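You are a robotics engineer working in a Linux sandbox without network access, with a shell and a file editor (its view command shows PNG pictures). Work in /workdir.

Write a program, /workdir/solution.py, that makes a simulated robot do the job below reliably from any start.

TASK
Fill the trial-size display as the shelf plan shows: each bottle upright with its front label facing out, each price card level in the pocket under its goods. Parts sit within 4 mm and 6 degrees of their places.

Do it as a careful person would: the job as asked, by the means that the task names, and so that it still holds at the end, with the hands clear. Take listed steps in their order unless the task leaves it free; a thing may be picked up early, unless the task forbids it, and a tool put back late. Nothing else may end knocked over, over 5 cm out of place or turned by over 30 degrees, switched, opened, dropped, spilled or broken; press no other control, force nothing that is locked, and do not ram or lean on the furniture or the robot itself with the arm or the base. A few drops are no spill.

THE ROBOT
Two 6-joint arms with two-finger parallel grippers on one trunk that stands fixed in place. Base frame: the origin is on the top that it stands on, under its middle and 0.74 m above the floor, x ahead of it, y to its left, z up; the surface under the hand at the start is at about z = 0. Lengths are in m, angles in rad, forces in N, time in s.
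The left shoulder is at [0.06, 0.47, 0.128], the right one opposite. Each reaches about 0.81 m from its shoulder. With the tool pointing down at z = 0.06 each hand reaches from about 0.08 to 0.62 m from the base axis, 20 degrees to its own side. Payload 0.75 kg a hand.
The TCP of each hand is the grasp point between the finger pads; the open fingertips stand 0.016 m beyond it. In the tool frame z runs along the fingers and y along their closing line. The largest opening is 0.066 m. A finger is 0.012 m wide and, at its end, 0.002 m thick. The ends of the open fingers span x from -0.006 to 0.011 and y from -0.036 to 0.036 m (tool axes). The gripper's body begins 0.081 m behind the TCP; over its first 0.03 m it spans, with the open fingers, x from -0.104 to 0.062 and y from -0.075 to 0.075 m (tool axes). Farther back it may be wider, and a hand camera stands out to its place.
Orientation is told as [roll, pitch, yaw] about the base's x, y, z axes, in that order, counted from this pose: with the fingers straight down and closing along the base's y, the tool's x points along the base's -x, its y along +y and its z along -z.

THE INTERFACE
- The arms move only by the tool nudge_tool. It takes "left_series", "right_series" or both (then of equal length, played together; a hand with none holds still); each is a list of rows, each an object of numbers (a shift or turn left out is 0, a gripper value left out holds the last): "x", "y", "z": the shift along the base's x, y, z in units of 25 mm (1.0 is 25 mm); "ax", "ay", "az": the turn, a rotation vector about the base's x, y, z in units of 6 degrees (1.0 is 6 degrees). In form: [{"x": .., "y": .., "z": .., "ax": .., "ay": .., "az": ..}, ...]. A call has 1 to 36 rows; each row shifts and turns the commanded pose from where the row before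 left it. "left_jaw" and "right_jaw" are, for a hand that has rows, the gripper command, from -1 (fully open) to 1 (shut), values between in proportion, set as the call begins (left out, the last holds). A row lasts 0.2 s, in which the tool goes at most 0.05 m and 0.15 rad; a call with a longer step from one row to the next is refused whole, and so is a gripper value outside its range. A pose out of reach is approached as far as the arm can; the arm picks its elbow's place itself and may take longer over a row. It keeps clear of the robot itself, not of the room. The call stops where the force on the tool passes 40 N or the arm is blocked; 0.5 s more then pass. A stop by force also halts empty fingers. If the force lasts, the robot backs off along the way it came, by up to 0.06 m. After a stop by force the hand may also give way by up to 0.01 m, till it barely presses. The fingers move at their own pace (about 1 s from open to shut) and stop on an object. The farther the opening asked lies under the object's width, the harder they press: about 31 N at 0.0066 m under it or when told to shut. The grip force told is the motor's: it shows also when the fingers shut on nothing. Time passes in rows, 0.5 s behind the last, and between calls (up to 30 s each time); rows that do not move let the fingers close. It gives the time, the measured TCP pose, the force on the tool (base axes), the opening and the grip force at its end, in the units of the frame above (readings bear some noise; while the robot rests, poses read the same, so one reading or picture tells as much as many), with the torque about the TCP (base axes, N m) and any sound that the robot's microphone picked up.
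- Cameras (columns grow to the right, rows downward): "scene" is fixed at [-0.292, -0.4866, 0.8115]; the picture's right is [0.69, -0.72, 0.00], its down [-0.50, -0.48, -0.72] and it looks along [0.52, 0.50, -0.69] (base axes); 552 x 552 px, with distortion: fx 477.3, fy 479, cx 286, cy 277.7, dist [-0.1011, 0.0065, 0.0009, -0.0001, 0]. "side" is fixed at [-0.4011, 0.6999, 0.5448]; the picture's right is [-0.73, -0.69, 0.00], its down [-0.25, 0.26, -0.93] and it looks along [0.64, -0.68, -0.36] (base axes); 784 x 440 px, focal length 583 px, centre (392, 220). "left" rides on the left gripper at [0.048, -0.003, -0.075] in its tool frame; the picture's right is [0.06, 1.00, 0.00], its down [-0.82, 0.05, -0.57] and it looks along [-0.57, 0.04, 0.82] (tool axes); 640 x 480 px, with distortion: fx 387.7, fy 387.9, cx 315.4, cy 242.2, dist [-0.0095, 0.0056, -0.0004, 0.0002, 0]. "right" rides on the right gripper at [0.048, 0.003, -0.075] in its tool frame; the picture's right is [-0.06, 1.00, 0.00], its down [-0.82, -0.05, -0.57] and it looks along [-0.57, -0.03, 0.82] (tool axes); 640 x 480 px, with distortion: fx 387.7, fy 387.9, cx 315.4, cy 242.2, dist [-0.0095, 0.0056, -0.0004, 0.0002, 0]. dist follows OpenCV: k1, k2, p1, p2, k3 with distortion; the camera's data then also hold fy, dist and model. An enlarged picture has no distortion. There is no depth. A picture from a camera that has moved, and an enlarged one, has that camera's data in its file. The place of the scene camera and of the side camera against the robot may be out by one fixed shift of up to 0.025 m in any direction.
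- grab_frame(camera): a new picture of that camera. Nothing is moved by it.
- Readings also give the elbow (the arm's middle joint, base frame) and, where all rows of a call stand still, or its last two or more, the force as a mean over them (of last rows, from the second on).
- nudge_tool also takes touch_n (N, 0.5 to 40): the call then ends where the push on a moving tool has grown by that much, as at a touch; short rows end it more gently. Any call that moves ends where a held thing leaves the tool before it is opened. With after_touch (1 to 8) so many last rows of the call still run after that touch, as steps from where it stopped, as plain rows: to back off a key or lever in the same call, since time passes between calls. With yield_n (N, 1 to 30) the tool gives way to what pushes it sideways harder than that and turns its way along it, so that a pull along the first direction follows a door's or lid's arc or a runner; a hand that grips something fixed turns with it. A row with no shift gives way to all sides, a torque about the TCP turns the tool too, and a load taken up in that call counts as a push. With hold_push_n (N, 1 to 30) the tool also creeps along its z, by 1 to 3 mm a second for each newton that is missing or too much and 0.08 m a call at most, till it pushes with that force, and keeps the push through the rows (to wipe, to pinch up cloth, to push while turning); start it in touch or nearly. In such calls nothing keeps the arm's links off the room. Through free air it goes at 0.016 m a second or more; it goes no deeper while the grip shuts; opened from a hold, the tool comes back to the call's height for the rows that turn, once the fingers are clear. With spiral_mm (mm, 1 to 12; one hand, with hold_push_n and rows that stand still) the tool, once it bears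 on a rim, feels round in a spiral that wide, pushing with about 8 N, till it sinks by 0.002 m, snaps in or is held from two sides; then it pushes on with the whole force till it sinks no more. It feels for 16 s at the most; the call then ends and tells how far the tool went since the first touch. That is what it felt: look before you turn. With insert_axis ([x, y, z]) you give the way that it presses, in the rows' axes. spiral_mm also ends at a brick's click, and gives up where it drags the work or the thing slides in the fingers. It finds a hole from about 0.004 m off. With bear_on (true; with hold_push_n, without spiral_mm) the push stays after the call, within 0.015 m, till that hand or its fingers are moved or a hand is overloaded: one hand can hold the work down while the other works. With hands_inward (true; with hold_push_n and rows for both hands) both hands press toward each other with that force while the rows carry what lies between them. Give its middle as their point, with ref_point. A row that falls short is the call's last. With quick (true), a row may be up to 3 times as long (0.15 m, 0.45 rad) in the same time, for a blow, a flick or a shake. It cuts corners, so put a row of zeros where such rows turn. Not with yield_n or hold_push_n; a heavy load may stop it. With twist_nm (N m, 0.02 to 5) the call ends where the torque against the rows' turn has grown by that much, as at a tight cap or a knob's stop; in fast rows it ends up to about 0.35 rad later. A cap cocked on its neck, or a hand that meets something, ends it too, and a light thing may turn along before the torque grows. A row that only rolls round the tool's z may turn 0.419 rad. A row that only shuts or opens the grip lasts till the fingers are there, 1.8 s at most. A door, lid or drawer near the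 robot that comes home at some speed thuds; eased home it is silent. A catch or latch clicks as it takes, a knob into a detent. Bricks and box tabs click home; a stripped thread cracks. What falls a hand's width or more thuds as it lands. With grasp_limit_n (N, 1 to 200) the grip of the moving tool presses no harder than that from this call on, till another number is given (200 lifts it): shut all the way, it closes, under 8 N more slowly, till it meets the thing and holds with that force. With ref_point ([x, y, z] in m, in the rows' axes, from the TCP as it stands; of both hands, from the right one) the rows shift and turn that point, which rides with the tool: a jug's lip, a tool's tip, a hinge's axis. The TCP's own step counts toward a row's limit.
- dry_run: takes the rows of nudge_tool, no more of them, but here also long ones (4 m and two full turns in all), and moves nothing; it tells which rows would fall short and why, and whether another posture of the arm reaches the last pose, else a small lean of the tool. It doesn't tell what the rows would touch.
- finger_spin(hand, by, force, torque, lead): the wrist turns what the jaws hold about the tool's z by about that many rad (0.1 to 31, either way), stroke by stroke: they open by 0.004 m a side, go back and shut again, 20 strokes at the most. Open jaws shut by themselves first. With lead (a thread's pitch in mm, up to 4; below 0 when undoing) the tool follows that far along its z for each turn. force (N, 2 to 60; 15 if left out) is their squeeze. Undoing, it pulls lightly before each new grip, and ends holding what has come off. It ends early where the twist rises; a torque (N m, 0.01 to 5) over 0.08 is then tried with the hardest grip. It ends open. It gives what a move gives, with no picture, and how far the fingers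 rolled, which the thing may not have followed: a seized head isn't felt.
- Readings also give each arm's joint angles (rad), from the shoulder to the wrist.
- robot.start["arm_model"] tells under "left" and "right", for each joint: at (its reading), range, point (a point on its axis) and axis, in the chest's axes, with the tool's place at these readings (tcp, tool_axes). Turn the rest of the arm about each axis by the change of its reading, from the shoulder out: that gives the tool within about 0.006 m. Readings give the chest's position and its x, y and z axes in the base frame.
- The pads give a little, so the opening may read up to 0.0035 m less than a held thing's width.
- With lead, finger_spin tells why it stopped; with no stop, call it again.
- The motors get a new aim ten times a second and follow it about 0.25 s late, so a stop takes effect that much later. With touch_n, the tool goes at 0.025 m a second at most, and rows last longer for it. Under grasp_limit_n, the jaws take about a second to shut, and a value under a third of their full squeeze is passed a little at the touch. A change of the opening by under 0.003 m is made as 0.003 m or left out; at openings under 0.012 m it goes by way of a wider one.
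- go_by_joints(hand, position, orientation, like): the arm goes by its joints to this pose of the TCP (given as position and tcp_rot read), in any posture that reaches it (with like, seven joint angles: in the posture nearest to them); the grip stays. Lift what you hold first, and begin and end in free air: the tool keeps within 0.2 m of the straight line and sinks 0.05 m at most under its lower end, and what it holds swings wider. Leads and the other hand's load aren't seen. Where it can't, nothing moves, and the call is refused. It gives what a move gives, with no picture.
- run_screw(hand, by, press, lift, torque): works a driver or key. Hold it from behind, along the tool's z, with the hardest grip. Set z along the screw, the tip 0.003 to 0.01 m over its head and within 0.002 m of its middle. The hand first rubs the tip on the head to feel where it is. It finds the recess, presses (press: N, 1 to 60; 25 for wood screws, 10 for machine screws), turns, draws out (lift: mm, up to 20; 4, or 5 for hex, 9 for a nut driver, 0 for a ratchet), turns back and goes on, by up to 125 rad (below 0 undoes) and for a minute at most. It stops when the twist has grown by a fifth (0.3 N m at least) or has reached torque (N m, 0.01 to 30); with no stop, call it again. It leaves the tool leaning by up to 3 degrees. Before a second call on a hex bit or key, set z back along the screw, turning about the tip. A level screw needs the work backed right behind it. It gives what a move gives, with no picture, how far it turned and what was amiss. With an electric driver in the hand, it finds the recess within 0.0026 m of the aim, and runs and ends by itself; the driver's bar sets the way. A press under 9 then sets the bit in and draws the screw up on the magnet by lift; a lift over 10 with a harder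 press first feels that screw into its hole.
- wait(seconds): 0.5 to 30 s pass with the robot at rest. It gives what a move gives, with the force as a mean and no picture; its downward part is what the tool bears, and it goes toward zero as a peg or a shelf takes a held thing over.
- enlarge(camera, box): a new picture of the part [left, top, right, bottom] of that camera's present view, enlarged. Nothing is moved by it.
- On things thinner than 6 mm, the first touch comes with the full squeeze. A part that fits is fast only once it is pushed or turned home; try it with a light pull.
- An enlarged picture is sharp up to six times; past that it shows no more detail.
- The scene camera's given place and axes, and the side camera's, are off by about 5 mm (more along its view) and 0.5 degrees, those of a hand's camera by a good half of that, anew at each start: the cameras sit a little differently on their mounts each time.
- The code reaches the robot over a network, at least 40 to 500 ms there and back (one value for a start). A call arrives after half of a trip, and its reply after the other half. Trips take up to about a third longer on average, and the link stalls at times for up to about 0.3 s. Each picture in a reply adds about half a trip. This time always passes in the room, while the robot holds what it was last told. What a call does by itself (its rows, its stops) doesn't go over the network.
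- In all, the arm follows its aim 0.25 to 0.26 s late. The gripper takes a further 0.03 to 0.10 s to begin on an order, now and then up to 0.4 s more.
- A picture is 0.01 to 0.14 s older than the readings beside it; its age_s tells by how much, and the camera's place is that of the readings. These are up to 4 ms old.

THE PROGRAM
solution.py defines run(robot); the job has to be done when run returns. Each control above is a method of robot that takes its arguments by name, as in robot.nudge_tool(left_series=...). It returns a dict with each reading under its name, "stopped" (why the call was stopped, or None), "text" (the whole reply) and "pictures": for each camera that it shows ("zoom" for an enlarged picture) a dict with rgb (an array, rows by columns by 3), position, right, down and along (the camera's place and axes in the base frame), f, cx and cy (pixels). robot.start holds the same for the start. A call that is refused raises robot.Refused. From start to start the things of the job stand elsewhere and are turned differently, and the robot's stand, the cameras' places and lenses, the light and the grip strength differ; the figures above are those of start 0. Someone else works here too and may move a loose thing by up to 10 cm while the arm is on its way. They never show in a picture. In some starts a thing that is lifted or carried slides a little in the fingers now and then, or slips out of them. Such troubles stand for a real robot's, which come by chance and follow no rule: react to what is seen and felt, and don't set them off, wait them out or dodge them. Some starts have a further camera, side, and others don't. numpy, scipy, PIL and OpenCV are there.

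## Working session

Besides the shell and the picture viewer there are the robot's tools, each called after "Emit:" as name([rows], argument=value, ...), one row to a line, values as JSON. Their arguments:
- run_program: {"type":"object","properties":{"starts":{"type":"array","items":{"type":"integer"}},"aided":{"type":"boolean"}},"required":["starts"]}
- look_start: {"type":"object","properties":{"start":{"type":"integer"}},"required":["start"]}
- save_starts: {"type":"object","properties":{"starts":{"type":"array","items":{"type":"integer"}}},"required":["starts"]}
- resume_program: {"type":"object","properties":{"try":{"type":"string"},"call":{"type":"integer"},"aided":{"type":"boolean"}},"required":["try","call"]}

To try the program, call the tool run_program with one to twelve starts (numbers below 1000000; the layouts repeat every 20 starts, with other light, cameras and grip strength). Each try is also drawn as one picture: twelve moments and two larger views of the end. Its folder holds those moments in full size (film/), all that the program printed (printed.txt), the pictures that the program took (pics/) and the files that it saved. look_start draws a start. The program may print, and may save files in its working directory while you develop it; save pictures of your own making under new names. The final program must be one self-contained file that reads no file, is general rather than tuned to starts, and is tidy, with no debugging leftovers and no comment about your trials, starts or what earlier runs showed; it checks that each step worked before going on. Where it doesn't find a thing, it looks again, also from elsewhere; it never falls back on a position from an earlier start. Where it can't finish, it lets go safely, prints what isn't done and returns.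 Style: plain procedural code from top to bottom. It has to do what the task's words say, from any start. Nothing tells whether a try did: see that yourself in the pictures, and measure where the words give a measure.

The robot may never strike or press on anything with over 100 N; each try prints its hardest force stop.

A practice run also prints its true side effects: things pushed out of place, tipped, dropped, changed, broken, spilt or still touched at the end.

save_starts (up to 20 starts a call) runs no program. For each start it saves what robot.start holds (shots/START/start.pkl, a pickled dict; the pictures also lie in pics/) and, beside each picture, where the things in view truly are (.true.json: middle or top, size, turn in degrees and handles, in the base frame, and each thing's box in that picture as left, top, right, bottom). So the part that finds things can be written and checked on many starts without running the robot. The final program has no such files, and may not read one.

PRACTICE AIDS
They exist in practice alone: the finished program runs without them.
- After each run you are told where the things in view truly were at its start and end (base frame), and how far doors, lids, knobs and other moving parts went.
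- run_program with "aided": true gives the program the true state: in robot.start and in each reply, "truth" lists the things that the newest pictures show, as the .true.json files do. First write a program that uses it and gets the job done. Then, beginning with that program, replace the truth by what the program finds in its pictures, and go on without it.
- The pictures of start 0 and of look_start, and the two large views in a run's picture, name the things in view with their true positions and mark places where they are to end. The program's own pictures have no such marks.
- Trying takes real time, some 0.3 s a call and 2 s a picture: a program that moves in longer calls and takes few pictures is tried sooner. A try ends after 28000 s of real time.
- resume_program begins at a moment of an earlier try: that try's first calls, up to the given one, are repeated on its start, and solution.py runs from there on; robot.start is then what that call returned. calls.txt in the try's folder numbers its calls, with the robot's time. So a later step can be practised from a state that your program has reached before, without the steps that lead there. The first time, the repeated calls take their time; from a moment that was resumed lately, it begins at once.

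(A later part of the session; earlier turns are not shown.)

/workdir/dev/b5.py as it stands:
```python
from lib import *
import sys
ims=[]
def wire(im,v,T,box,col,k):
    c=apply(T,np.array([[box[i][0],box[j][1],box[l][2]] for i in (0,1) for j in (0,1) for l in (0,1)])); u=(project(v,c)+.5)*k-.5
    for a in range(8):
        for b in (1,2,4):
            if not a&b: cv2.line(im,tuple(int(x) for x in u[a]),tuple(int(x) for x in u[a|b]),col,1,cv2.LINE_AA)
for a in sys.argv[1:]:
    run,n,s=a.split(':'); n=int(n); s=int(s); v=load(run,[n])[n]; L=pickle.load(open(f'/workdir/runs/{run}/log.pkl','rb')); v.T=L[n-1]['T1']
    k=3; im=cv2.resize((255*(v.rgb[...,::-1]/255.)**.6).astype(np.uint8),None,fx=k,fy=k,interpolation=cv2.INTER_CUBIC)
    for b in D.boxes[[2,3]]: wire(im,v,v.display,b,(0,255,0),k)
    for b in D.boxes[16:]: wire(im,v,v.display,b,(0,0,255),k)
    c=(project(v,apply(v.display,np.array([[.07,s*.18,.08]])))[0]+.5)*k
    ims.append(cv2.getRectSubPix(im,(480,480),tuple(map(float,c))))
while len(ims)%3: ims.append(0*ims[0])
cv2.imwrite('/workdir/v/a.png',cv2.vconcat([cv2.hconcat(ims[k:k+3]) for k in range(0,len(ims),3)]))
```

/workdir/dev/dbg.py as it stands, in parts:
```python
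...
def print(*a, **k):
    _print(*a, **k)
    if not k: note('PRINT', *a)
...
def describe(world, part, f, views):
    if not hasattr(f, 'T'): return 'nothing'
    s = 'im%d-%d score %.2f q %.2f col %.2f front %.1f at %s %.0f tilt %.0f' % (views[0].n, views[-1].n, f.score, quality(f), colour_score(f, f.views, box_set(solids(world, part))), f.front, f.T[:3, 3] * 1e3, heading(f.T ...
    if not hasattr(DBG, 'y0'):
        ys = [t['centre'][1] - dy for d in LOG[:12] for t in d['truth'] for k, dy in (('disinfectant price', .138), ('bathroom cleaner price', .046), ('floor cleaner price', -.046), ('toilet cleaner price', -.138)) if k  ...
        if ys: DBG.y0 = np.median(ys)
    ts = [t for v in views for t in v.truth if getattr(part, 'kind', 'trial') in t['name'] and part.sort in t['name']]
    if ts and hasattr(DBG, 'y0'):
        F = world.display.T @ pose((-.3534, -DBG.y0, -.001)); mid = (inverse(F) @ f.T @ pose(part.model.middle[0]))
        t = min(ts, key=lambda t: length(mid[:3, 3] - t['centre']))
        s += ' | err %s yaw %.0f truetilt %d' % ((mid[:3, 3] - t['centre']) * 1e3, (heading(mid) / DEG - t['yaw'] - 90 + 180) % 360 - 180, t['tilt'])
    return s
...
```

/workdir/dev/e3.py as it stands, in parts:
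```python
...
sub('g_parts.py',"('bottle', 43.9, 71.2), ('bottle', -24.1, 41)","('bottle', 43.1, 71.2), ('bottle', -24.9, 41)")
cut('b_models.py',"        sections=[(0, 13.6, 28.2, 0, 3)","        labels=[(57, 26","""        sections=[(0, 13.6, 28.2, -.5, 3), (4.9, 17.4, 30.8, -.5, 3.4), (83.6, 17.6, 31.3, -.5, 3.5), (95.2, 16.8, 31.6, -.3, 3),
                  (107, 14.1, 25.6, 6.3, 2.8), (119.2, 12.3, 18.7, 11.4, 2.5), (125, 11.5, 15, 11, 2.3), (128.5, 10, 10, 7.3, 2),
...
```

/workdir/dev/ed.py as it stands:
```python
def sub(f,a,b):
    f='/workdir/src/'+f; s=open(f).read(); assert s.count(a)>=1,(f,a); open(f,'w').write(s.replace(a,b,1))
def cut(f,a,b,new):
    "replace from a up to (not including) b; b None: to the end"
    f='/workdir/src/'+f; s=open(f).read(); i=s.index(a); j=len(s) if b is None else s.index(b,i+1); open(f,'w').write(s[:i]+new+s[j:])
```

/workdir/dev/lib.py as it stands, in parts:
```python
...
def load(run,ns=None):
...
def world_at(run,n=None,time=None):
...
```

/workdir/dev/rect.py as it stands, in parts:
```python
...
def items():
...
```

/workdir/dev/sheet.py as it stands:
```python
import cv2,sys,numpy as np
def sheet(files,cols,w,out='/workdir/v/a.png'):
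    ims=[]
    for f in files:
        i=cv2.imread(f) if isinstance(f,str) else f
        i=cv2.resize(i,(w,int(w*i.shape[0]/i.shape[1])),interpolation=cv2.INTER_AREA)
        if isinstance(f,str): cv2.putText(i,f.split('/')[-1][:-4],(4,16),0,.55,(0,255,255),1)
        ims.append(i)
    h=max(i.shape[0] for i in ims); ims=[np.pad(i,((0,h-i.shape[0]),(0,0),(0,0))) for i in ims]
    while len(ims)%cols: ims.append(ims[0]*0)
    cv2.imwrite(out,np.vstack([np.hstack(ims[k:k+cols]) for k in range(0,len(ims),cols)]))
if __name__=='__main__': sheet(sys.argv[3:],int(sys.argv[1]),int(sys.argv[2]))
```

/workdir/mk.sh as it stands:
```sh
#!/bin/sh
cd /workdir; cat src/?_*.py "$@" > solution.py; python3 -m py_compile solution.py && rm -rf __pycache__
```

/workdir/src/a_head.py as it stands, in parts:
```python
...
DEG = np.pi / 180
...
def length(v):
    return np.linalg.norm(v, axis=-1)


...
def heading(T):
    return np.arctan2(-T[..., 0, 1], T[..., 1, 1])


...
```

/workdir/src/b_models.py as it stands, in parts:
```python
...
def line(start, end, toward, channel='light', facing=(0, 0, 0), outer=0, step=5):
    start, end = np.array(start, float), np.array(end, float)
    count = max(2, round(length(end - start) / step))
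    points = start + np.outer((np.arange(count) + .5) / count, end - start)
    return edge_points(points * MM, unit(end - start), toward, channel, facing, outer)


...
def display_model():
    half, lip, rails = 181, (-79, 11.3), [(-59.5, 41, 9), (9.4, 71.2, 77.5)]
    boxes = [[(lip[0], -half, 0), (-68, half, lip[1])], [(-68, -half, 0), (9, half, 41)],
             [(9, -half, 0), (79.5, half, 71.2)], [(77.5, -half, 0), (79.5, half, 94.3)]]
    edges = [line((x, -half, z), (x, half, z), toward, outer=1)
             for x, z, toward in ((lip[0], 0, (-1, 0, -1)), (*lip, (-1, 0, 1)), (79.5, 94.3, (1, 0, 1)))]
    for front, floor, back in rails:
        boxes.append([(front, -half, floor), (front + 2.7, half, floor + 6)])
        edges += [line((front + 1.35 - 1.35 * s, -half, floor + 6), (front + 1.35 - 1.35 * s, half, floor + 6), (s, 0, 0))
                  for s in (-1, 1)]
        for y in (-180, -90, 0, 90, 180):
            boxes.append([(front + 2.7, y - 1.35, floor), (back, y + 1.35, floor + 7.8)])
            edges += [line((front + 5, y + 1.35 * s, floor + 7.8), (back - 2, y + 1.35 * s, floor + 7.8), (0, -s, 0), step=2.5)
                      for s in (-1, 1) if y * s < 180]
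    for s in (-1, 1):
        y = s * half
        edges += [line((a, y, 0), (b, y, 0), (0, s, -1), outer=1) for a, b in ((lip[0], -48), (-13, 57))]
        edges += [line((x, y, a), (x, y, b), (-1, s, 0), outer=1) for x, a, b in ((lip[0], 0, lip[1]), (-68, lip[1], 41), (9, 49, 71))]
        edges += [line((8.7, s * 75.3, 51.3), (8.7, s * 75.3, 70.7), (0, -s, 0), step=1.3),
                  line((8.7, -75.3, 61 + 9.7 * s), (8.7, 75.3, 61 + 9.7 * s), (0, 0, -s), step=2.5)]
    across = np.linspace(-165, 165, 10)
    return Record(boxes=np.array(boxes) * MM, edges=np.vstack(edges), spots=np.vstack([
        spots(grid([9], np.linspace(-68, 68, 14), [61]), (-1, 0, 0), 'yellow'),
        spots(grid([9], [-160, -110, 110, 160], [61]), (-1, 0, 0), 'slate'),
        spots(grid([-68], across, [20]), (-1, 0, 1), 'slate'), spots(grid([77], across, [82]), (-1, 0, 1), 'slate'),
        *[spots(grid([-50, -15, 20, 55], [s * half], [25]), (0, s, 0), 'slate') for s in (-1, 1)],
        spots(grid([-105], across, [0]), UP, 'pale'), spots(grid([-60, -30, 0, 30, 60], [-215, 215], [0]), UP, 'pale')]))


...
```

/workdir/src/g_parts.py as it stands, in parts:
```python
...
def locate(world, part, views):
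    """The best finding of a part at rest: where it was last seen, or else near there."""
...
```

View /workdir/v/a.png

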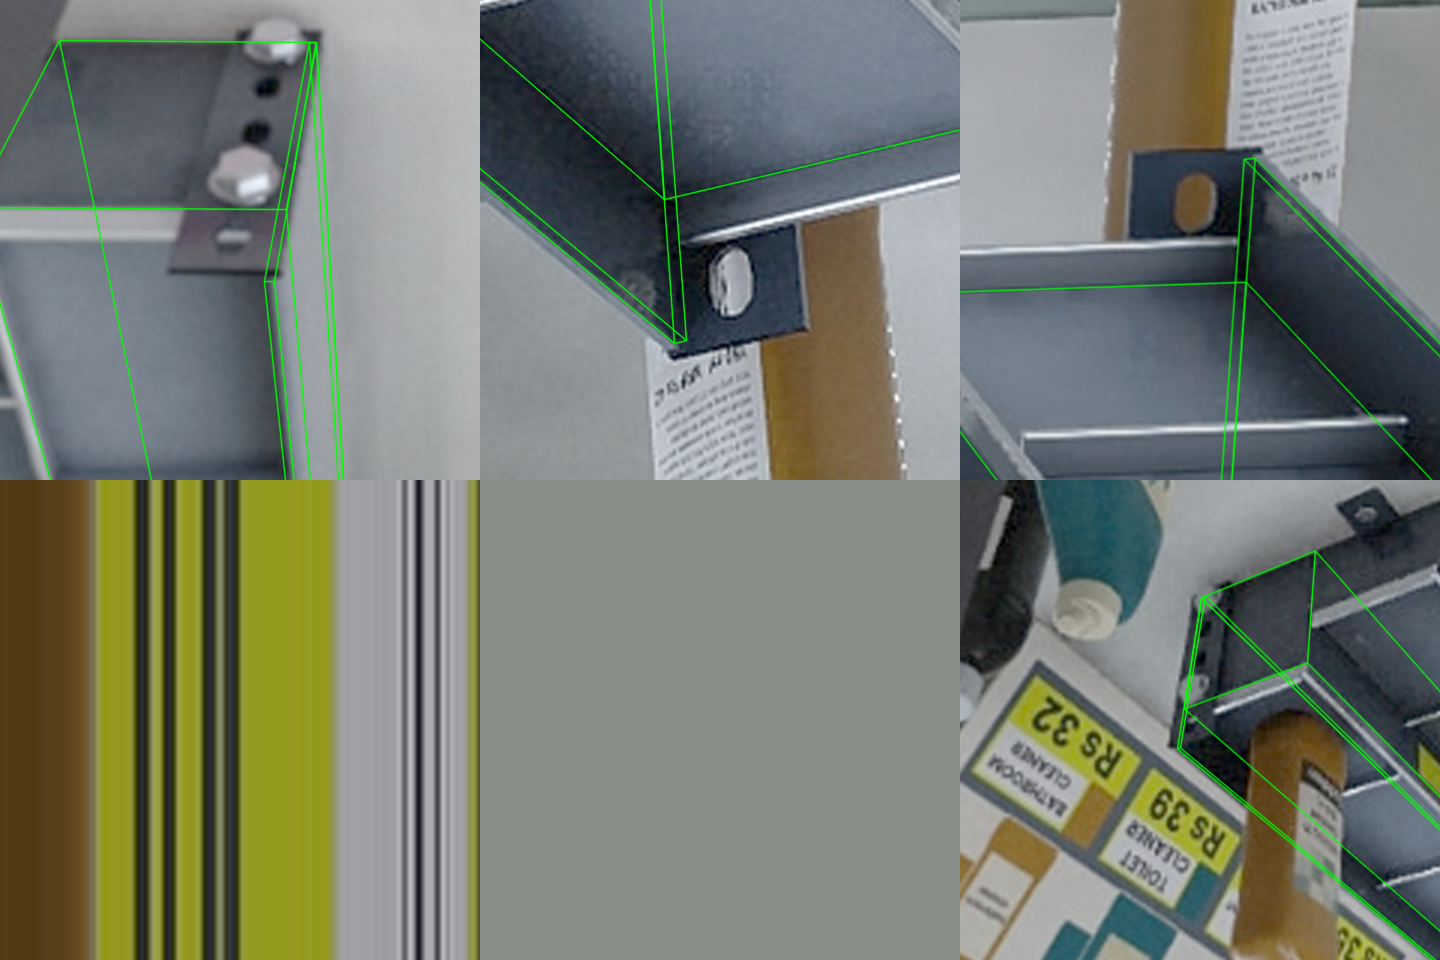

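```bash
cd /workdir/dev && python3 - <<'E'
from ed import *
sub('b_models.py',"""        y = s * half
        edges += [line((a, y, 0)""","""        y = s * half
        boxes.append([(58, y + s - 1, 0), (81, y + s + 1, 96)])
        edges += [line((a, y, 0)""")
E
sed -i 's/D.boxes\[16:\]/D.boxes[16:]/' b5.py
cat > s3.py <<'E'
from lib import *
run,kind,a,b=sys.argv[1:5]; a,b=int(a),int(b); near=np.array(eval(sys.argv[5]))
L=pickle.load(open(f'/workdir/runs/{run}/log.pkl','rb')); V=load(run,range(a,b+1)); w=world_at(run,n=b)
for n,v in V.items(): v.T=L[n-1]['T1']; v.covariance=L[n-1]['cov1']
p=min([p for p in w.parts if kind in p.name],key=lambda p:length(p.T[:2,3]-near))
print(p.T[:3,3],heading(p.T)/DEG)
for k in range(3):
    f=locate(w,p,list(V.values())); print('%.2f'%f.score,f.T[:3,3]*1e3,heading(f.T)/DEG,'%.1f'%f.front)
E
python3 s3.py 025_start160 "bathroom cleaner bottle" 184 186 "(.463,.283)"; python3 b5.py 025_start160:184:1 025_start160:185:1 025_start160:186:1
```

```text
[0.46 0.28 0.  ] -62.88565009260218
0.77 [462.56 283.38   0.44] -63.24859640643225 0.0
0.77 [462.56 283.38   0.44] -63.25085732841944 0.0
0.77 [462.56 283.38   0.44] -63.2465735216911 0.0
```

View /workdir/v/a.png

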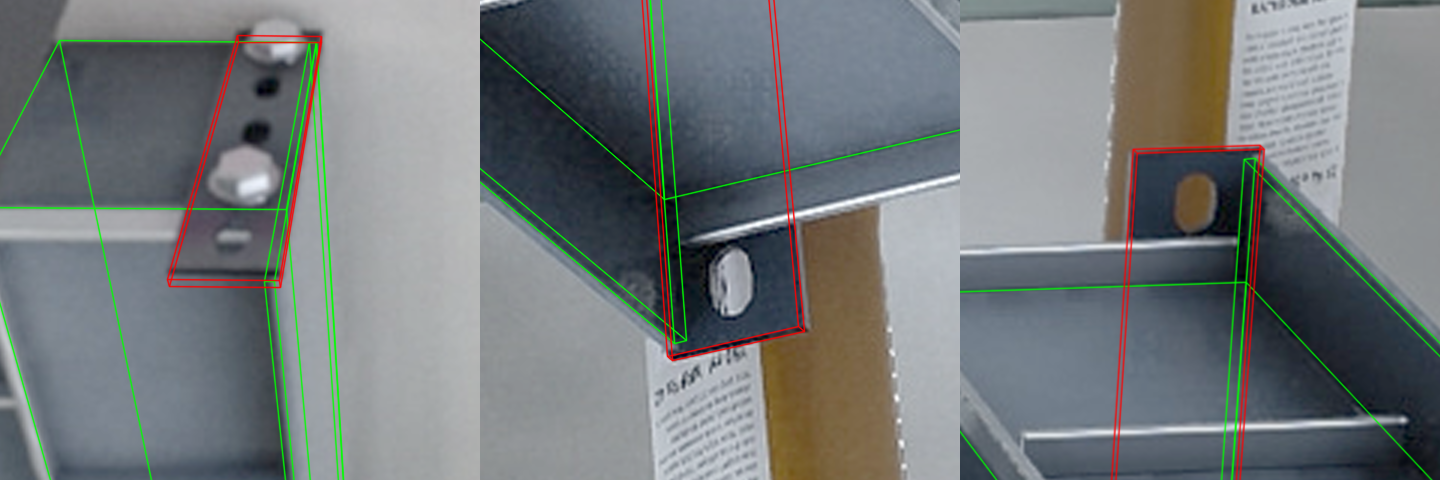

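```bash
cd /workdir && ./mk.sh dev/dbg.py && rm -rf runs/01[1-8]_* runs/020_* && du -sh runs
```

```text
6.1G	runs
```

Emit:
run_program(starts=[169,176,177,180,182,185,189,193,194,198], aided=true)

```text
start 169: the program ran to its end; ended at 2013 s after 1050 calls; force stops 0; side effects: none; picture: runs/026_start169/film.png
truly, at the start (base frame, m): trial floor cleaner bottle middle [0.153, -0.223, 0.073], turned 18.0 degrees; trial floor cleaner bottle middle [0.372, 0.355, 0.073], turned 72.0 degrees; trial floor cleaner price card middle [0.202, 0.034, 0.031], turned -90.0 degrees; trial disinfectant bottle middle [0.214, 0.391, 0.066], turned 106.0 degrees; trial disinfectant bottle middle [0.499, -0.22, 0.066], turned -163.0 degrees; trial disinfectant price card middle [0.202, 0.218, 0.031], turned -90.0 degrees; trial toilet cleaner bottle middle [0.367, -0.165, 0.075], turned -86.0 degrees; trial toilet cleaner bottle middle [0.302, 0.413, 0.075], turned 80.0 degrees; trial toilet cleaner price card middle [0.202, -0.058, 0.031], turned -90.0 degrees; trial bathroom cleaner bottle middle [0.306, -0.199, 0.073], turned 114.0 degrees; trial bathroom cleaner bottle middle [0.529, 0.373, 0.073], turned -114.0 degrees; trial bathroom cleaner price card middle [0.202, 0.126, 0.031], turned -90.0 degrees; lavender tester bottle middle [0.3, -0.355, 0.046], turned -78.0 degrees; lime tester bottle middle [0.38, -0.355, 0.046], turned -110.0 degrees; sandal tester bottle middle [0.22, -0.355, 0.046], turned -82.0 degrees; shelf plan middle [0.56, 0.082, 0.133], turned -97.0 degrees
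truly, at the end (base frame, m): trial floor cleaner bottle middle [0.329, 0.214, 0.115], turned -90.0 degrees; trial floor cleaner bottle middle [0.398, 0.214, 0.145], turned -90.0 degrees; trial floor cleaner price card middle [0.281, 0.215, 0.038], turned -90.0 degrees; trial disinfectant bottle middle [0.397, 0.125, 0.138], turned -90.0 degrees; trial disinfectant bottle middle [0.329, 0.127, 0.108], turned -90.0 degrees; trial disinfectant price card middle [0.281, 0.125, 0.038], turned -90.0 degrees; trial toilet cleaner bottle middle [0.33, 0.034, 0.117], turned -90.0 degrees; trial toilet cleaner bottle middle [0.397, 0.035, 0.147], turned -90.0 degrees; trial toilet cleaner price card middle [0.281, 0.036, 0.038], turned -90.0 degrees; trial bathroom cleaner bottle middle [0.398, -0.054, 0.145], turned -90.0 degrees; trial bathroom cleaner bottle middle [0.33, -0.056, 0.115], turned -90.0 degrees; trial bathroom cleaner price card middle [0.28, -0.055, 0.038], turned -90.0 degrees; tester card middle [0.201, -0.61, 0.033], turned -90.0 degrees; sandal tester bottle middle [0.22, -0.355, 0.046], turned -82.0 degrees; green spray cap middle [0.235, -0.43, 0.013], turned -90.0 degrees; orange spray cap middle [0.295, -0.43, 0.013], turned -90.0 degrees
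pick: the disinfectant card is not to be seen where it was
Recovering from a mishap with the disinfectant card.
mem 356 cpu 158 pics 370 calls 1050 time 2011.4

start 176: the program ran to its end; ended at 2217 s after 1148 calls; force stops 0; side effects: none; picture: runs/026_start176/film.png
truly, at the start (base frame, m): trial floor cleaner bottle middle [0.127, -0.253, 0.073], turned -41.0 degrees; trial floor cleaner bottle middle [0.38, 0.245, 0.073], turned 75.0 degrees; trial floor cleaner price card middle [0.202, -0.066, 0.031], turned -90.0 degrees; trial disinfectant bottle middle [0.109, 0.161, 0.066], turned 42.0 degrees; trial disinfectant bottle middle [0.522, -0.294, 0.066], turned -156.0 degrees; trial disinfectant price card middle [0.202, 0.118, 0.031], turned -90.0 degrees; trial toilet cleaner bottle middle [0.369, -0.278, 0.075], turned -136.0 degrees; trial toilet cleaner bottle middle [0.295, 0.231, 0.075], turned 33.0 degrees; trial toilet cleaner price card middle [0.202, -0.158, 0.031], turned -90.0 degrees; trial bathroom cleaner bottle middle [0.256, -0.305, 0.073], turned 45.0 degrees; trial bathroom cleaner bottle middle [0.502, 0.28, 0.073], turned -136.0 degrees; trial bathroom cleaner price card middle [0.202, 0.026, 0.031], turned -90.0 degrees; lime tester bottle middle [0.38, -0.455, 0.046], turned -110.0 degrees; lavender tester bottle middle [0.3, -0.455, 0.046], turned -78.0 degrees; sandal tester bottle middle [0.22, -0.455, 0.046], turned -82.0 degrees; purple spray cap middle [0.355, -0.53, 0.013], turned -90.0 degrees
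truly, at the end (base frame, m): trial floor cleaner bottle middle [0.329, 0.115, 0.115], turned -90.0 degrees; trial floor cleaner bottle middle [0.398, 0.115, 0.145], turned -90.0 degrees; trial floor cleaner price card middle [0.281, 0.115, 0.038], turned -90.0 degrees; trial disinfectant bottle middle [0.397, 0.025, 0.138], turned -91.0 degrees; trial disinfectant bottle middle [0.331, 0.027, 0.108], turned -89.0 degrees; trial disinfectant price card middle [0.28, 0.026, 0.038], turned -90.0 degrees; trial toilet cleaner bottle middle [0.398, -0.065, 0.147], turned -89.0 degrees; trial toilet cleaner bottle middle [0.33, -0.066, 0.117], turned -90.0 degrees; trial toilet cleaner price card middle [0.28, -0.066, 0.038], turned -90.0 degrees; trial bathroom cleaner bottle middle [0.399, -0.154, 0.145], turned -89.0 degrees; trial bathroom cleaner bottle middle [0.33, -0.154, 0.115], turned -89.0 degrees; trial bathroom cleaner price card middle [0.281, -0.155, 0.038], turned -90.0 degrees; sandal tester bottle middle [0.22, -0.455, 0.046], turned -82.0 degrees; green spray cap middle [0.235, -0.53, 0.013], turned -90.0 degrees; lavender tester bottle middle [0.3, -0.455, 0.046], turned -78.0 degrees; orange spray cap middle [0.295, -0.53, 0.013], turned -90.0 degrees
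pick: the disinfectant bottle is not where it was
Recovering from a mishap with the disinfectant bottle.
mem 377 cpu 232 pics 371 calls 1148 time 2216.4

start 177: the program ran to its end; ended at 1953 s after 1062 calls; force stops 0; side effects: none; picture: runs/026_start177/film.png
truly, at the start (base frame, m): trial floor cleaner bottle middle [0.145, -0.008, 0.073], turned -59.0 degrees; trial floor cleaner bottle middle [0.389, 0.417, 0.073], turned -126.0 degrees; trial floor cleaner price card middle [0.202, 0.134, 0.031], turned -90.0 degrees; trial disinfectant bottle middle [0.23, 0.439, 0.023], turned 151.0 degrees; trial disinfectant bottle middle [0.541, -0.087, 0.066], turned 97.0 degrees; trial disinfectant price card middle [0.202, 0.318, 0.031], turned -90.0 degrees; trial toilet cleaner bottle middle [0.37, -0.131, 0.075], turned -106.0 degrees; trial toilet cleaner bottle middle [0.307, 0.452, 0.075], turned 100.0 degrees; trial toilet cleaner price card middle [0.202, 0.042, 0.031], turned -90.0 degrees; trial bathroom cleaner bottle middle [0.278, -0.041, 0.073], turned 103.0 degrees; trial bathroom cleaner bottle middle [0.499, 0.476, 0.073], turned -136.0 degrees; trial bathroom cleaner price card middle [0.202, 0.226, 0.031], turned -90.0 degrees; tester card middle [0.201, -0.51, 0.033], turned -90.0 degrees; tester leaflet middle [0.534, -0.51, 0.133], turned -90.0 degrees; shelf plan middle [0.56, 0.184, 0.133], turned -95.0 degrees; orange spray cap middle [0.295, -0.33, 0.013], turned -90.0 degrees
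truly, at the end (base frame, m): trial floor cleaner bottle middle [0.397, 0.313, 0.145], turned -90.0 degrees; trial floor cleaner bottle middle [0.33, 0.314, 0.115], turned -90.0 degrees; trial floor cleaner price card middle [0.28, 0.315, 0.038], turned -90.0 degrees; trial disinfectant bottle middle [0.398, 0.224, 0.138], turned -90.0 degrees; trial disinfectant bottle middle [0.329, 0.225, 0.108], turned -90.0 degrees; trial disinfectant price card middle [0.281, 0.224, 0.038], turned -90.0 degrees; trial toilet cleaner bottle middle [0.329, 0.134, 0.117], turned -90.0 degrees; trial toilet cleaner bottle middle [0.398, 0.135, 0.147], turned -91.0 degrees; trial toilet cleaner price card middle [0.28, 0.135, 0.038], turned -90.0 degrees; trial bathroom cleaner bottle middle [0.33, 0.045, 0.115], turned -91.0 degrees; trial bathroom cleaner bottle middle [0.397, 0.045, 0.145], turned -90.0 degrees; trial bathroom cleaner price card middle [0.281, 0.045, 0.038], turned -90.0 degrees; tester card middle [0.201, -0.51, 0.033], turned -90.0 degrees; green spray cap middle [0.235, -0.33, 0.013], turned -90.0 degrees; sandal tester bottle middle [0.22, -0.255, 0.046], turned -82.0 degrees; orange spray cap middle [0.295, -0.33, 0.013], turned -90.0 degrees
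pick: the left arm stopped: out of reach
Recovering from a mishap with the disinfectant bottle.
pick: the left arm stopped: out of reach
Recovering from a mishap with the disinfectant bottle.
mem 360 cpu 140 pics 401 calls 1062 time 1952.2

start 180: the program ran to its end; ended at 1851 s after 1045 calls; force stops 0; side effects: none; picture: runs/026_start180/film.png
truly, at the start (base frame, m): trial floor cleaner bottle middle [0.073, -0.242, 0.073], turned 119.0 degrees; trial floor cleaner bottle middle [0.37, 0.285, 0.073], turned 94.0 degrees; trial floor cleaner price card middle [0.202, -0.066, 0.031], turned -90.0 degrees; trial disinfectant bottle middle [0.191, 0.272, 0.066], turned 12.0 degrees; trial disinfectant bottle middle [0.458, -0.311, 0.066], turned 177.0 degrees; trial disinfectant price card middle [0.202, 0.118, 0.031], turned -90.0 degrees; trial toilet cleaner bottle middle [0.369, -0.335, 0.075], turned -107.0 degrees; trial toilet cleaner bottle middle [0.3, 0.245, 0.075], turned -74.0 degrees; trial toilet cleaner price card middle [0.202, -0.158, 0.031], turned -90.0 degrees; trial bathroom cleaner bottle middle [0.238, -0.175, 0.073], turned 92.0 degrees; trial bathroom cleaner bottle middle [0.471, 0.286, 0.073], turned -152.0 degrees; trial bathroom cleaner price card middle [0.202, 0.026, 0.031], turned -90.0 degrees; lavender tester bottle middle [0.3, -0.455, 0.046], turned -78.0 degrees; lime tester bottle middle [0.38, -0.455, 0.046], turned -110.0 degrees; sandal tester bottle middle [0.22, -0.455, 0.046], turned -82.0 degrees; orange spray cap middle [0.295, -0.53, 0.013], turned -90.0 degrees
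truly, at the end (base frame, m): trial floor cleaner bottle middle [0.33, 0.114, 0.115], turned -90.0 degrees; trial floor cleaner bottle middle [0.398, 0.115, 0.145], turned -91.0 degrees; trial floor cleaner price card middle [0.28, 0.114, 0.038], turned -90.0 degrees; trial disinfectant bottle middle [0.397, 0.025, 0.138], turned -90.0 degrees; trial disinfectant bottle middle [0.33, 0.025, 0.108], turned -90.0 degrees; trial disinfectant price card middle [0.281, 0.025, 0.038], turned -90.0 degrees; trial toilet cleaner bottle middle [0.398, -0.065, 0.147], turned -90.0 degrees; trial toilet cleaner bottle middle [0.33, -0.065, 0.117], turned -90.0 degrees; trial toilet cleaner price card middle [0.28, -0.065, 0.038], turned -90.0 degrees; trial bathroom cleaner bottle middle [0.399, -0.155, 0.145], turned -90.0 degrees; trial bathroom cleaner bottle middle [0.329, -0.154, 0.115], turned -90.0 degrees; trial bathroom cleaner price card middle [0.281, -0.154, 0.038], turned -90.0 degrees; sandal tester bottle middle [0.22, -0.455, 0.046], turned -82.0 degrees; green spray cap middle [0.235, -0.53, 0.013], turned -90.0 degrees; lavender tester bottle middle [0.3, -0.455, 0.046], turned -78.0 degrees; orange spray cap middle [0.295, -0.53, 0.013], turned -90.0 degrees
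pick: the bathroom cleaner bottle is not to be seen where it was
Recovering from a mishap with the bathroom cleaner bottle.
pick: the bathroom cleaner bottle is not to be seen where it was
Recovering from a mishap with the bathroom cleaner bottle.
mem 368 cpu 209 pics 357 calls 1045 time 1850.7

start 182: the program ran to its end; ended at 1900 s after 1112 calls; force stops 0; side effects: none; picture: runs/026_start182/film.png
truly, at the start (base frame, m): trial floor cleaner bottle middle [0.118, -0.145, 0.073], turned -69.0 degrees; trial floor cleaner bottle middle [0.384, 0.3, 0.073], turned -73.0 degrees; trial floor cleaner price card middle [0.202, -0.016, 0.031], turned -90.0 degrees; trial disinfectant bottle middle [0.122, 0.198, 0.066], turned 71.0 degrees; trial disinfectant bottle middle [0.525, -0.259, 0.066], turned -158.0 degrees; trial disinfectant price card middle [0.202, 0.168, 0.031], turned -90.0 degrees; trial toilet cleaner bottle middle [0.369, -0.256, 0.075], turned 44.0 degrees; trial toilet cleaner bottle middle [0.28, 0.309, 0.075], turned -96.0 degrees; trial toilet cleaner price card middle [0.202, -0.108, 0.031], turned -90.0 degrees; trial bathroom cleaner bottle middle [0.21, -0.196, 0.073], turned 78.0 degrees; trial bathroom cleaner bottle middle [0.466, 0.289, 0.073], turned -96.0 degrees; trial bathroom cleaner price card middle [0.202, 0.076, 0.031], turned -90.0 degrees; lavender tester bottle middle [0.3, -0.405, 0.046], turned -78.0 degrees; lime tester bottle middle [0.38, -0.405, 0.046], turned -110.0 degrees; sandal tester bottle middle [0.22, -0.405, 0.046], turned -82.0 degrees; shelf plan middle [0.59, 0.03, 0.133], turned -86.0 degrees
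truly, at the end (base frame, m): trial floor cleaner bottle middle [0.329, 0.165, 0.115], turned -90.0 degrees; trial floor cleaner bottle middle [0.397, 0.164, 0.145], turned -90.0 degrees; trial floor cleaner price card middle [0.281, 0.165, 0.038], turned -90.0 degrees; trial disinfectant bottle middle [0.397, 0.074, 0.138], turned -91.0 degrees; trial disinfectant bottle middle [0.329, 0.077, 0.108], turned -89.0 degrees; trial disinfectant price card middle [0.281, 0.074, 0.038], turned -90.0 degrees; trial toilet cleaner bottle middle [0.397, -0.015, 0.147], turned -90.0 degrees; trial toilet cleaner bottle middle [0.329, -0.016, 0.117], turned -91.0 degrees; trial toilet cleaner price card middle [0.28, -0.015, 0.038], turned -90.0 degrees; trial bathroom cleaner bottle middle [0.398, -0.104, 0.145], turned -89.0 degrees; trial bathroom cleaner bottle middle [0.329, -0.103, 0.115], turned -90.0 degrees; trial bathroom cleaner price card middle [0.281, -0.105, 0.038], turned -90.0 degrees; sandal tester bottle middle [0.22, -0.405, 0.046], turned -82.0 degrees; green spray cap middle [0.235, -0.48, 0.013], turned -90.0 degrees; lavender tester bottle middle [0.3, -0.405, 0.046], turned -78.0 degrees; tester card middle [0.201, -0.66, 0.033], turned -90.0 degrees
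pick: the left arm stopped: stopped in row 6 (left hand): the held thing left the tool; the commanded pose is now th
Recovering from a mishap with the toilet cleaner bottle.
mem 412 cpu 174 pics 367 calls 1112 time 1900.2

start 185: the program ran to its end; ended at 2086 s after 1118 calls; force stops 0; side effects: none; picture: runs/026_start185/film.png
truly, at the start (base frame, m): trial floor cleaner bottle middle [0.266, -0.212, 0.073], turned -68.0 degrees; trial floor cleaner bottle middle [0.382, 0.424, 0.073], turned -113.0 degrees; trial floor cleaner price card middle [0.202, 0.084, 0.031], turned -90.0 degrees; trial disinfectant bottle middle [0.224, 0.352, 0.023], turned 18.0 degrees; trial disinfectant bottle middle [0.481, -0.186, 0.066], turned 179.0 degrees; trial disinfectant price card middle [0.202, 0.268, 0.031], turned -90.0 degrees; trial toilet cleaner bottle middle [0.391, -0.091, 0.075], turned -109.0 degrees; trial toilet cleaner bottle middle [0.285, 0.387, 0.075], turned -91.0 degrees; trial toilet cleaner price card middle [0.202, -0.008, 0.031], turned -90.0 degrees; trial bathroom cleaner bottle middle [0.322, -0.11, 0.073], turned -6.0 degrees; trial bathroom cleaner bottle middle [0.471, 0.42, 0.073], turned -14.0 degrees; trial bathroom cleaner price card middle [0.202, 0.176, 0.031], turned -90.0 degrees; shelf plan middle [0.571, 0.137, 0.133], turned -80.0 degrees; lime tester bottle middle [0.38, -0.305, 0.046], turned -110.0 degrees; lavender tester bottle middle [0.3, -0.305, 0.046], turned -78.0 degrees; sandal tester bottle middle [0.22, -0.305, 0.046], turned -82.0 degrees
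truly, at the end (base frame, m): trial floor cleaner bottle middle [0.33, 0.265, 0.115], turned -90.0 degrees; trial floor cleaner bottle middle [0.397, 0.266, 0.145], turned -90.0 degrees; trial floor cleaner price card middle [0.281, 0.265, 0.038], turned -90.0 degrees; trial disinfectant bottle middle [0.397, 0.175, 0.138], turned -91.0 degrees; trial disinfectant bottle middle [0.33, 0.174, 0.108], turned -92.0 degrees; trial disinfectant price card middle [0.28, 0.175, 0.038], turned -90.0 degrees; trial toilet cleaner bottle middle [0.33, 0.085, 0.117], turned -90.0 degrees; trial toilet cleaner bottle middle [0.397, 0.085, 0.147], turned -91.0 degrees; trial toilet cleaner price card middle [0.281, 0.085, 0.038], turned -90.0 degrees; trial bathroom cleaner bottle middle [0.398, -0.004, 0.145], turned -88.0 degrees; trial bathroom cleaner bottle middle [0.33, -0.005, 0.115], turned -89.0 degrees; trial bathroom cleaner price card middle [0.28, -0.006, 0.038], turned -90.0 degrees; tester card middle [0.201, -0.56, 0.033], turned -90.0 degrees; green spray cap middle [0.235, -0.38, 0.013], turned -90.0 degrees; sandal tester bottle middle [0.22, -0.305, 0.046], turned -82.0 degrees; orange spray cap middle [0.295, -0.38, 0.013], turned -90.0 degrees
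mem 392 cpu 214 pics 396 calls 1118 time 2085.4

start 189: the program ran to its end; ended at 1774 s after 1070 calls; force stops 0; side effects: none; picture: runs/026_start189/film.png
truly, at the start (base frame, m): trial floor cleaner bottle middle [0.153, -0.223, 0.073], turned 18.0 degrees; trial floor cleaner bottle middle [0.372, 0.355, 0.073], turned 72.0 degrees; trial floor cleaner price card middle [0.202, 0.034, 0.031], turned -90.0 degrees; trial disinfectant bottle middle [0.214, 0.391, 0.066], turned 106.0 degrees; trial disinfectant bottle middle [0.499, -0.22, 0.066], turned -163.0 degrees; trial disinfectant price card middle [0.202, 0.218, 0.031], turned -90.0 degrees; trial toilet cleaner bottle middle [0.367, -0.165, 0.075], turned -86.0 degrees; trial toilet cleaner bottle middle [0.302, 0.413, 0.075], turned 80.0 degrees; trial toilet cleaner price card middle [0.202, -0.058, 0.031], turned -90.0 degrees; trial bathroom cleaner bottle middle [0.306, -0.199, 0.073], turned 114.0 degrees; trial bathroom cleaner bottle middle [0.529, 0.373, 0.073], turned -114.0 degrees; trial bathroom cleaner price card middle [0.202, 0.126, 0.031], turned -90.0 degrees; shelf plan middle [0.56, 0.082, 0.133], turned -97.0 degrees; lavender tester bottle middle [0.3, -0.355, 0.046], turned -78.0 degrees; lime tester bottle middle [0.38, -0.355, 0.046], turned -110.0 degrees; sandal tester bottle middle [0.22, -0.355, 0.046], turned -82.0 degrees
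truly, at the end (base frame, m): trial floor cleaner bottle middle [0.329, 0.214, 0.115], turned -90.0 degrees; trial floor cleaner bottle middle [0.398, 0.214, 0.145], turned -90.0 degrees; trial floor cleaner price card middle [0.281, 0.214, 0.038], turned -90.0 degrees; trial disinfectant bottle middle [0.398, 0.125, 0.138], turned -90.0 degrees; trial disinfectant bottle middle [0.329, 0.126, 0.108], turned -91.0 degrees; trial disinfectant price card middle [0.281, 0.125, 0.038], turned -90.0 degrees; trial toilet cleaner bottle middle [0.329, 0.036, 0.117], turned -90.0 degrees; trial toilet cleaner bottle middle [0.397, 0.035, 0.147], turned -90.0 degrees; trial toilet cleaner price card middle [0.281, 0.036, 0.038], turned -90.0 degrees; trial bathroom cleaner bottle middle [0.398, -0.054, 0.145], turned -91.0 degrees; trial bathroom cleaner bottle middle [0.329, -0.056, 0.115], turned -90.0 degrees; trial bathroom cleaner price card middle [0.281, -0.056, 0.038], turned -90.0 degrees; tester card middle [0.201, -0.61, 0.033], turned -90.0 degrees; sandal tester bottle middle [0.22, -0.355, 0.046], turned -82.0 degrees; green spray cap middle [0.235, -0.43, 0.013], turned -90.0 degrees; orange spray cap middle [0.295, -0.43, 0.013], turned -90.0 degrees
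pick: the floor cleaner card is not to be seen where it was
Recovering from a mishap with the floor cleaner card.
mem 355 cpu 150 pics 380 calls 1070 time 1773.9

start 193: the program ran to its end; ended at 1826 s after 989 calls; force stops 0; side effects: none; picture: runs/026_start193/film.png
truly, at the start (base frame, m): trial floor cleaner bottle middle [0.123, -0.158, 0.073], turned -16.0 degrees; trial floor cleaner bottle middle [0.399, 0.349, 0.073], turned 68.0 degrees; trial floor cleaner price card middle [0.202, 0.034, 0.031], turned -90.0 degrees; trial disinfectant bottle middle [0.124, 0.305, 0.066], turned 6.0 degrees; trial disinfectant bottle middle [0.468, -0.197, 0.066], turned 180.0 degrees; trial disinfectant price card middle [0.202, 0.218, 0.031], turned -90.0 degrees; trial toilet cleaner bottle middle [0.376, -0.19, 0.075], turned 131.0 degrees; trial toilet cleaner bottle middle [0.287, 0.355, 0.075], turned 76.0 degrees; trial toilet cleaner price card middle [0.202, -0.058, 0.031], turned -90.0 degrees; trial bathroom cleaner bottle middle [0.278, -0.209, 0.073], turned 63.0 degrees; trial bathroom cleaner bottle middle [0.547, 0.357, 0.073], turned -138.0 degrees; trial bathroom cleaner price card middle [0.202, 0.126, 0.031], turned -90.0 degrees; shelf plan middle [0.603, 0.08, 0.133], turned -90.0 degrees; lavender tester bottle middle [0.3, -0.355, 0.046], turned -78.0 degrees; lime tester bottle middle [0.38, -0.355, 0.046], turned -110.0 degrees; sandal tester bottle middle [0.22, -0.355, 0.046], turned -82.0 degrees
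truly, at the end (base frame, m): trial floor cleaner bottle middle [0.329, 0.214, 0.115], turned -90.0 degrees; trial floor cleaner bottle middle [0.397, 0.215, 0.145], turned -90.0 degrees; trial floor cleaner price card middle [0.28, 0.215, 0.038], turned -90.0 degrees; trial disinfectant bottle middle [0.397, 0.125, 0.138], turned -91.0 degrees; trial disinfectant bottle middle [0.328, 0.123, 0.108], turned -92.0 degrees; trial disinfectant price card middle [0.28, 0.125, 0.038], turned -90.0 degrees; trial toilet cleaner bottle middle [0.33, 0.035, 0.117], turned -90.0 degrees; trial toilet cleaner bottle middle [0.397, 0.035, 0.147], turned -91.0 degrees; trial toilet cleaner price card middle [0.28, 0.036, 0.038], turned -90.0 degrees; trial bathroom cleaner bottle middle [0.397, -0.053, 0.145], turned -89.0 degrees; trial bathroom cleaner bottle middle [0.33, -0.056, 0.115], turned -90.0 degrees; trial bathroom cleaner price card middle [0.28, -0.054, 0.038], turned -90.0 degrees; tester card middle [0.201, -0.61, 0.033], turned -90.0 degrees; sandal tester bottle middle [0.22, -0.355, 0.046], turned -82.0 degrees; green spray cap middle [0.235, -0.43, 0.013], turned -90.0 degrees; orange spray cap middle [0.295, -0.43, 0.013], turned -90.0 degrees
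mem 365 cpu 106 pics 339 calls 989 time 1825.1

start 194: the program ran to its end; ended at 2073 s after 994 calls; force stops 0; side effects: none; picture: runs/026_start194/film.png
truly, at the start (base frame, m): trial floor cleaner bottle middle [0.19, -0.21, 0.073], turned -31.0 degrees; trial floor cleaner bottle middle [0.384, 0.349, 0.073], turned 83.0 degrees; trial floor cleaner price card middle [0.202, 0.034, 0.031], turned -90.0 degrees; trial disinfectant bottle middle [0.11, 0.232, 0.066], turned 98.0 degrees; trial disinfectant bottle middle [0.467, -0.217, 0.066], turned 176.0 degrees; trial disinfectant price card middle [0.202, 0.218, 0.031], turned -90.0 degrees; trial toilet cleaner bottle middle [0.382, -0.198, 0.075], turned 83.0 degrees; trial toilet cleaner bottle middle [0.316, 0.405, 0.075], turned -67.0 degrees; trial toilet cleaner price card middle [0.202, -0.058, 0.031], turned -90.0 degrees; trial bathroom cleaner bottle middle [0.294, -0.202, 0.073], turned 44.0 degrees; trial bathroom cleaner bottle middle [0.47, 0.355, 0.073], turned -105.0 degrees; trial bathroom cleaner price card middle [0.202, 0.126, 0.031], turned -90.0 degrees; shelf plan middle [0.546, 0.08, 0.133], turned -87.0 degrees; lavender tester bottle middle [0.3, -0.355, 0.046], turned -78.0 degrees; sandal tester bottle middle [0.22, -0.355, 0.046], turned -82.0 degrees; lime tester bottle middle [0.38, -0.355, 0.046], turned -110.0 degrees
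truly, at the end (base frame, m): trial floor cleaner bottle middle [0.329, 0.214, 0.115], turned -90.0 degrees; trial floor cleaner bottle middle [0.397, 0.214, 0.145], turned -91.0 degrees; trial floor cleaner price card middle [0.28, 0.216, 0.038], turned -90.0 degrees; trial disinfectant bottle middle [0.397, 0.125, 0.138], turned -91.0 degrees; trial disinfectant bottle middle [0.329, 0.126, 0.108], turned -91.0 degrees; trial disinfectant price card middle [0.28, 0.126, 0.038], turned -90.0 degrees; trial toilet cleaner bottle middle [0.329, 0.035, 0.117], turned -90.0 degrees; trial toilet cleaner bottle middle [0.397, 0.034, 0.147], turned -89.0 degrees; trial toilet cleaner price card middle [0.281, 0.035, 0.038], turned -90.0 degrees; trial bathroom cleaner bottle middle [0.397, -0.056, 0.145], turned -91.0 degrees; trial bathroom cleaner bottle middle [0.329, -0.055, 0.115], turned -91.0 degrees; trial bathroom cleaner price card middle [0.281, -0.055, 0.038], turned -90.0 degrees; tester card middle [0.201, -0.61, 0.033], turned -90.0 degrees; green spray cap middle [0.235, -0.43, 0.013], turned -90.0 degrees; sandal tester bottle middle [0.22, -0.355, 0.046], turned -82.0 degrees; orange spray cap middle [0.295, -0.43, 0.013], turned -90.0 degrees
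mem 343 cpu 127 pics 344 calls 994 time 2071.0

start 198: the program ran to its end; ended at 2104 s after 1062 calls; force stops 0; side effects: none; picture: runs/026_start198/film.png
truly, at the start (base frame, m): trial floor cleaner bottle middle [0.103, -0.191, 0.073], turned 10.0 degrees; trial floor cleaner bottle middle [0.358, 0.388, 0.073], turned 90.0 degrees; trial floor cleaner price card middle [0.202, 0.034, 0.031], turned -90.0 degrees; trial disinfectant bottle middle [0.09, 0.305, 0.066], turned 48.0 degrees; trial disinfectant bottle middle [0.468, -0.21, 0.066], turned 122.0 degrees; trial disinfectant price card middle [0.202, 0.218, 0.031], turned -90.0 degrees; trial toilet cleaner bottle middle [0.379, -0.217, 0.075], turned -146.0 degrees; trial toilet cleaner bottle middle [0.287, 0.396, 0.075], turned -83.0 degrees; trial toilet cleaner price card middle [0.202, -0.058, 0.031], turned -90.0 degrees; trial bathroom cleaner bottle middle [0.258, -0.12, 0.073], turned 84.0 degrees; trial bathroom cleaner bottle middle [0.537, 0.341, 0.073], turned -146.0 degrees; trial bathroom cleaner price card middle [0.202, 0.126, 0.031], turned -90.0 degrees; shelf plan middle [0.564, 0.07, 0.133], turned -88.0 degrees; lavender tester bottle middle [0.3, -0.355, 0.046], turned -78.0 degrees; lime tester bottle middle [0.38, -0.355, 0.046], turned -110.0 degrees; sandal tester bottle middle [0.22, -0.355, 0.046], turned -82.0 degrees
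truly, at the end (base frame, m): trial floor cleaner bottle middle [0.33, 0.215, 0.115], turned -90.0 degrees; trial floor cleaner bottle middle [0.397, 0.214, 0.145], turned -91.0 degrees; trial floor cleaner price card middle [0.281, 0.215, 0.038], turned -90.0 degrees; trial disinfectant bottle middle [0.398, 0.125, 0.138], turned -90.0 degrees; trial disinfectant bottle middle [0.329, 0.124, 0.108], turned -91.0 degrees; trial disinfectant price card middle [0.281, 0.125, 0.038], turned -90.0 degrees; trial toilet cleaner bottle middle [0.33, 0.035, 0.117], turned -90.0 degrees; trial toilet cleaner bottle middle [0.398, 0.035, 0.147], turned -90.0 degrees; trial toilet cleaner price card middle [0.28, 0.035, 0.038], turned -90.0 degrees; trial bathroom cleaner bottle middle [0.398, -0.054, 0.145], turned -91.0 degrees; trial bathroom cleaner bottle middle [0.329, -0.056, 0.115], turned -90.0 degrees; trial bathroom cleaner price card middle [0.281, -0.056, 0.038], turned -90.0 degrees; tester card middle [0.201, -0.61, 0.033], turned -90.0 degrees; sandal tester bottle middle [0.22, -0.355, 0.046], turned -82.0 degrees; green spray cap middle [0.235, -0.43, 0.013], turned -90.0 degrees; orange spray cap middle [0.295, -0.43, 0.013], turned -90.0 degrees
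mem 351 cpu 140 pics 386 calls 1062 time 2102.6
```

```bash
cd /workdir; for r in 026_start176 026_start180; do echo == $r; grep -n -B4 -A9 "PRINT pick" runs/$r/log.txt | grep -v "settle\|fingers" | sed 's/ sd \[[^]]*\]//; s/cleaner //; s/  */ /g; s/\[ /[/g; s/truetilt/tt/' | cut -c1-230; done
```

```text
== 026_start176
277-1531 find disinfectant bottle True im246-247 score 0.75 q 0.69 col 0.49 front 0.5 at [528.6 -303.2 0.2] -66 tilt 0 | err [-0.4 -1.3 1.1] yaw 0 tt 0 cpu 0.4
278-1531 locate disinfectant bottle im246-247 score 0.75 q 0.69 col 0.49 front 0.5 at [528.6 -303.2 0.2] -66 tilt 0 | err [-0.4 -1.3 1.1] yaw 0 tt 0 moved [-0.8 1.1 -1. -0.3 0.3 171.1] ri41/58 sc73/99
279:1531 PRINT pick: the disinfectant bottle is not where it was
280-1531 PRINT Recovering from a mishap with the disinfectant bottle.
281-1542 AGAIN disinfectant bottle
282-1542 locate disinfectant bottle im248-251 score 0.79 q 0.73 col 0.55 front 0.3 at [530.3 -303.7 0.3] -67 tilt 0 | err [1.2 -1.8 1.2] yaw -1 tt 0 moved [1.7 -0.4 0.1 0. -0.1 -0.8] sc68/96 ri25/37 le0/0 si120/150
283-1550 locate disinfectant bottle im248-252 score 0.85 q 0.73 col 0.59 front 0.9 at [530.5 -303.7 0.4] -67 tilt 0 | err [1.1 -1.7 1.3] yaw -1 tt 0 moved [0.2 -0. 0.1 -0. -0.2 -0.4] sc67/95 ri24/36 le0/0 si121/151 ri103/144
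284-1554 watch to 0.68/0.2 ba 0.70/0.3 di 0.84/0.1
285-1554 CARRY call 798 toilet bottle left cost 2.3 thick 22 [302.7 224.1 -1.1] -> [335.9 -72.6 41. ] az -45 pitch 22 cpu 0.0
288-1576 locate toilet bottle im257-259 score 0.85 q 0.52 col 0.49 front 0.6 at [303.1 223.5 -1.1] 123 tilt 0 | err [-0.5 0.1 -0.1] yaw 0 tt 0 moved [0.3 -0.5 0. 0.1 -0.2 0.6] le39/66 ri93/174 si92/180
== 026_start180
282-1450 find bathroom bottle True im270-270 score 0.50 q 0.44 col 0.23 front 0.0 at [463.2 279.7 -0.1] 118 tilt 0 | err [-1.3 0.6 0.9] yaw 180 tt 0 cpu 3.1
283-1450 locate bathroom bottle im270-270 score 0.49 q 0.44 col 0.21 front 0.0 at [464.3 280.2 0.6] -62 tilt 1 | err [-0.6 0.9 1.5] yaw 0 tt 0 moved [-0.3 -1. -0.1 -0.2 -0. 0.8] le64/136
284:1450 PRINT pick: the bathroom bottle is not to be seen where it was
285-1450 PRINT Recovering from a mishap with the bathroom bottle.
286-1465 AGAIN bathroom bottle
287-1465 find bathroom bottle True im271-274 score 0.61 q 0.51 col 0.34 front -0.1 at [465.5 280.6 -0. ] 110 tilt 0 | err [1. 1.3 0.9] yaw 172 tt 0 cpu 2.5
288-1465 locate bathroom bottle im271-274 score 0.61 q 0.58 col 0.16 front 0.2 at [465.2 281. 0.6] -59 tilt 1 | err [0.3 1.7 1.5] yaw 3 tt 0 moved [0.6 -0.2 -0.1 -0.2 -0. 3.5] sc0/0 ri0/0 le119/204 si19/26
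289-1474 locate bathroom bottle im271-275 score 0.73 q 0.61 col 0.26 front 0.9 at [465. 280.4 0.4] -62 tilt 0 | err [0.4 1.3 1.4] yaw 0 tt 0 moved [-0.2 -0.6 -0.2 -0.1 0.3 -2.7] sc0/0 ri0/0 le118/208 si22/29 le127/196
290-1478 watch fl 0.85/0.4 ba 0.83/0.3
291-1478 CARRY call 813 floor bottle left cost 0.8 thick 24 [135. -26.8 -0.9] -> [321.6 108.3 41. ] az -15 pitch 7 cpu 0.0
--
323-1623 find bathroom bottle True im301-301 score 0.47 q 0.30 col 0.41 front 0.0 at [469.2 283.5 35.1] 38 tilt 88 | err [-48.8 -45. -33.9] yaw 100 tt 0 cpu 2.8
324-1623 locate bathroom bottle im301-301 score 0.50 q 0.48 col 0.15 front 0.0 at [465.5 279.5 0.2] -65 tilt 1 | err [0.7 0.8 1.2] yaw -3 tt 0 moved [0.4 -0.9 -0.2 -0.3 -0.1 -3.4] le60/116
325:1623 PRINT pick: the bathroom bottle is not to be seen where it was
326-1623 PRINT Recovering from a mishap with the bathroom bottle.
327-1634 AGAIN bathroom bottle
328-1634 find bathroom bottle True im302-305 score 0.61 q 0.57 col 0.18 front 0.3 at [465. 281.3 0. ] -58 tilt 0 | err [0.3 2. 1. ] yaw 4 tt 0 cpu 2.5
329-1634 locate bathroom bottle im302-305 score 0.60 q 0.57 col 0.16 front 0.2 at [465. 281.1 0.3] -59 tilt 1 | err [0.1 1.9 1.3] yaw 3 tt 0 moved [-0. 0.7 -0.1 0.1 -0.2 2.8] sc0/0 ri0/0 le115/204 si18/24
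330-1643 locate bathroom bottle im302-306 score 0.72 q 0.64 col 0.18 front 0.8 at [464.4 280.5 0.1] -62 tilt 0 | err [-0.3 1.5 1. ] yaw 0 tt 0 moved [-0.6 -0.6 -0.2 -0.2 0.1 -2.7] sc0/0 ri0/0 le113/208 si18/24 le147/197
331-1646 watch ba 0.85/0.2
332-1646 CARRY call 917 bathroom bottle left cost 3.5 thick 24 [464.4 280.5 0.1] -> [135. -42.5 0. ] az -30 pitch 7 cpu 2.3
```

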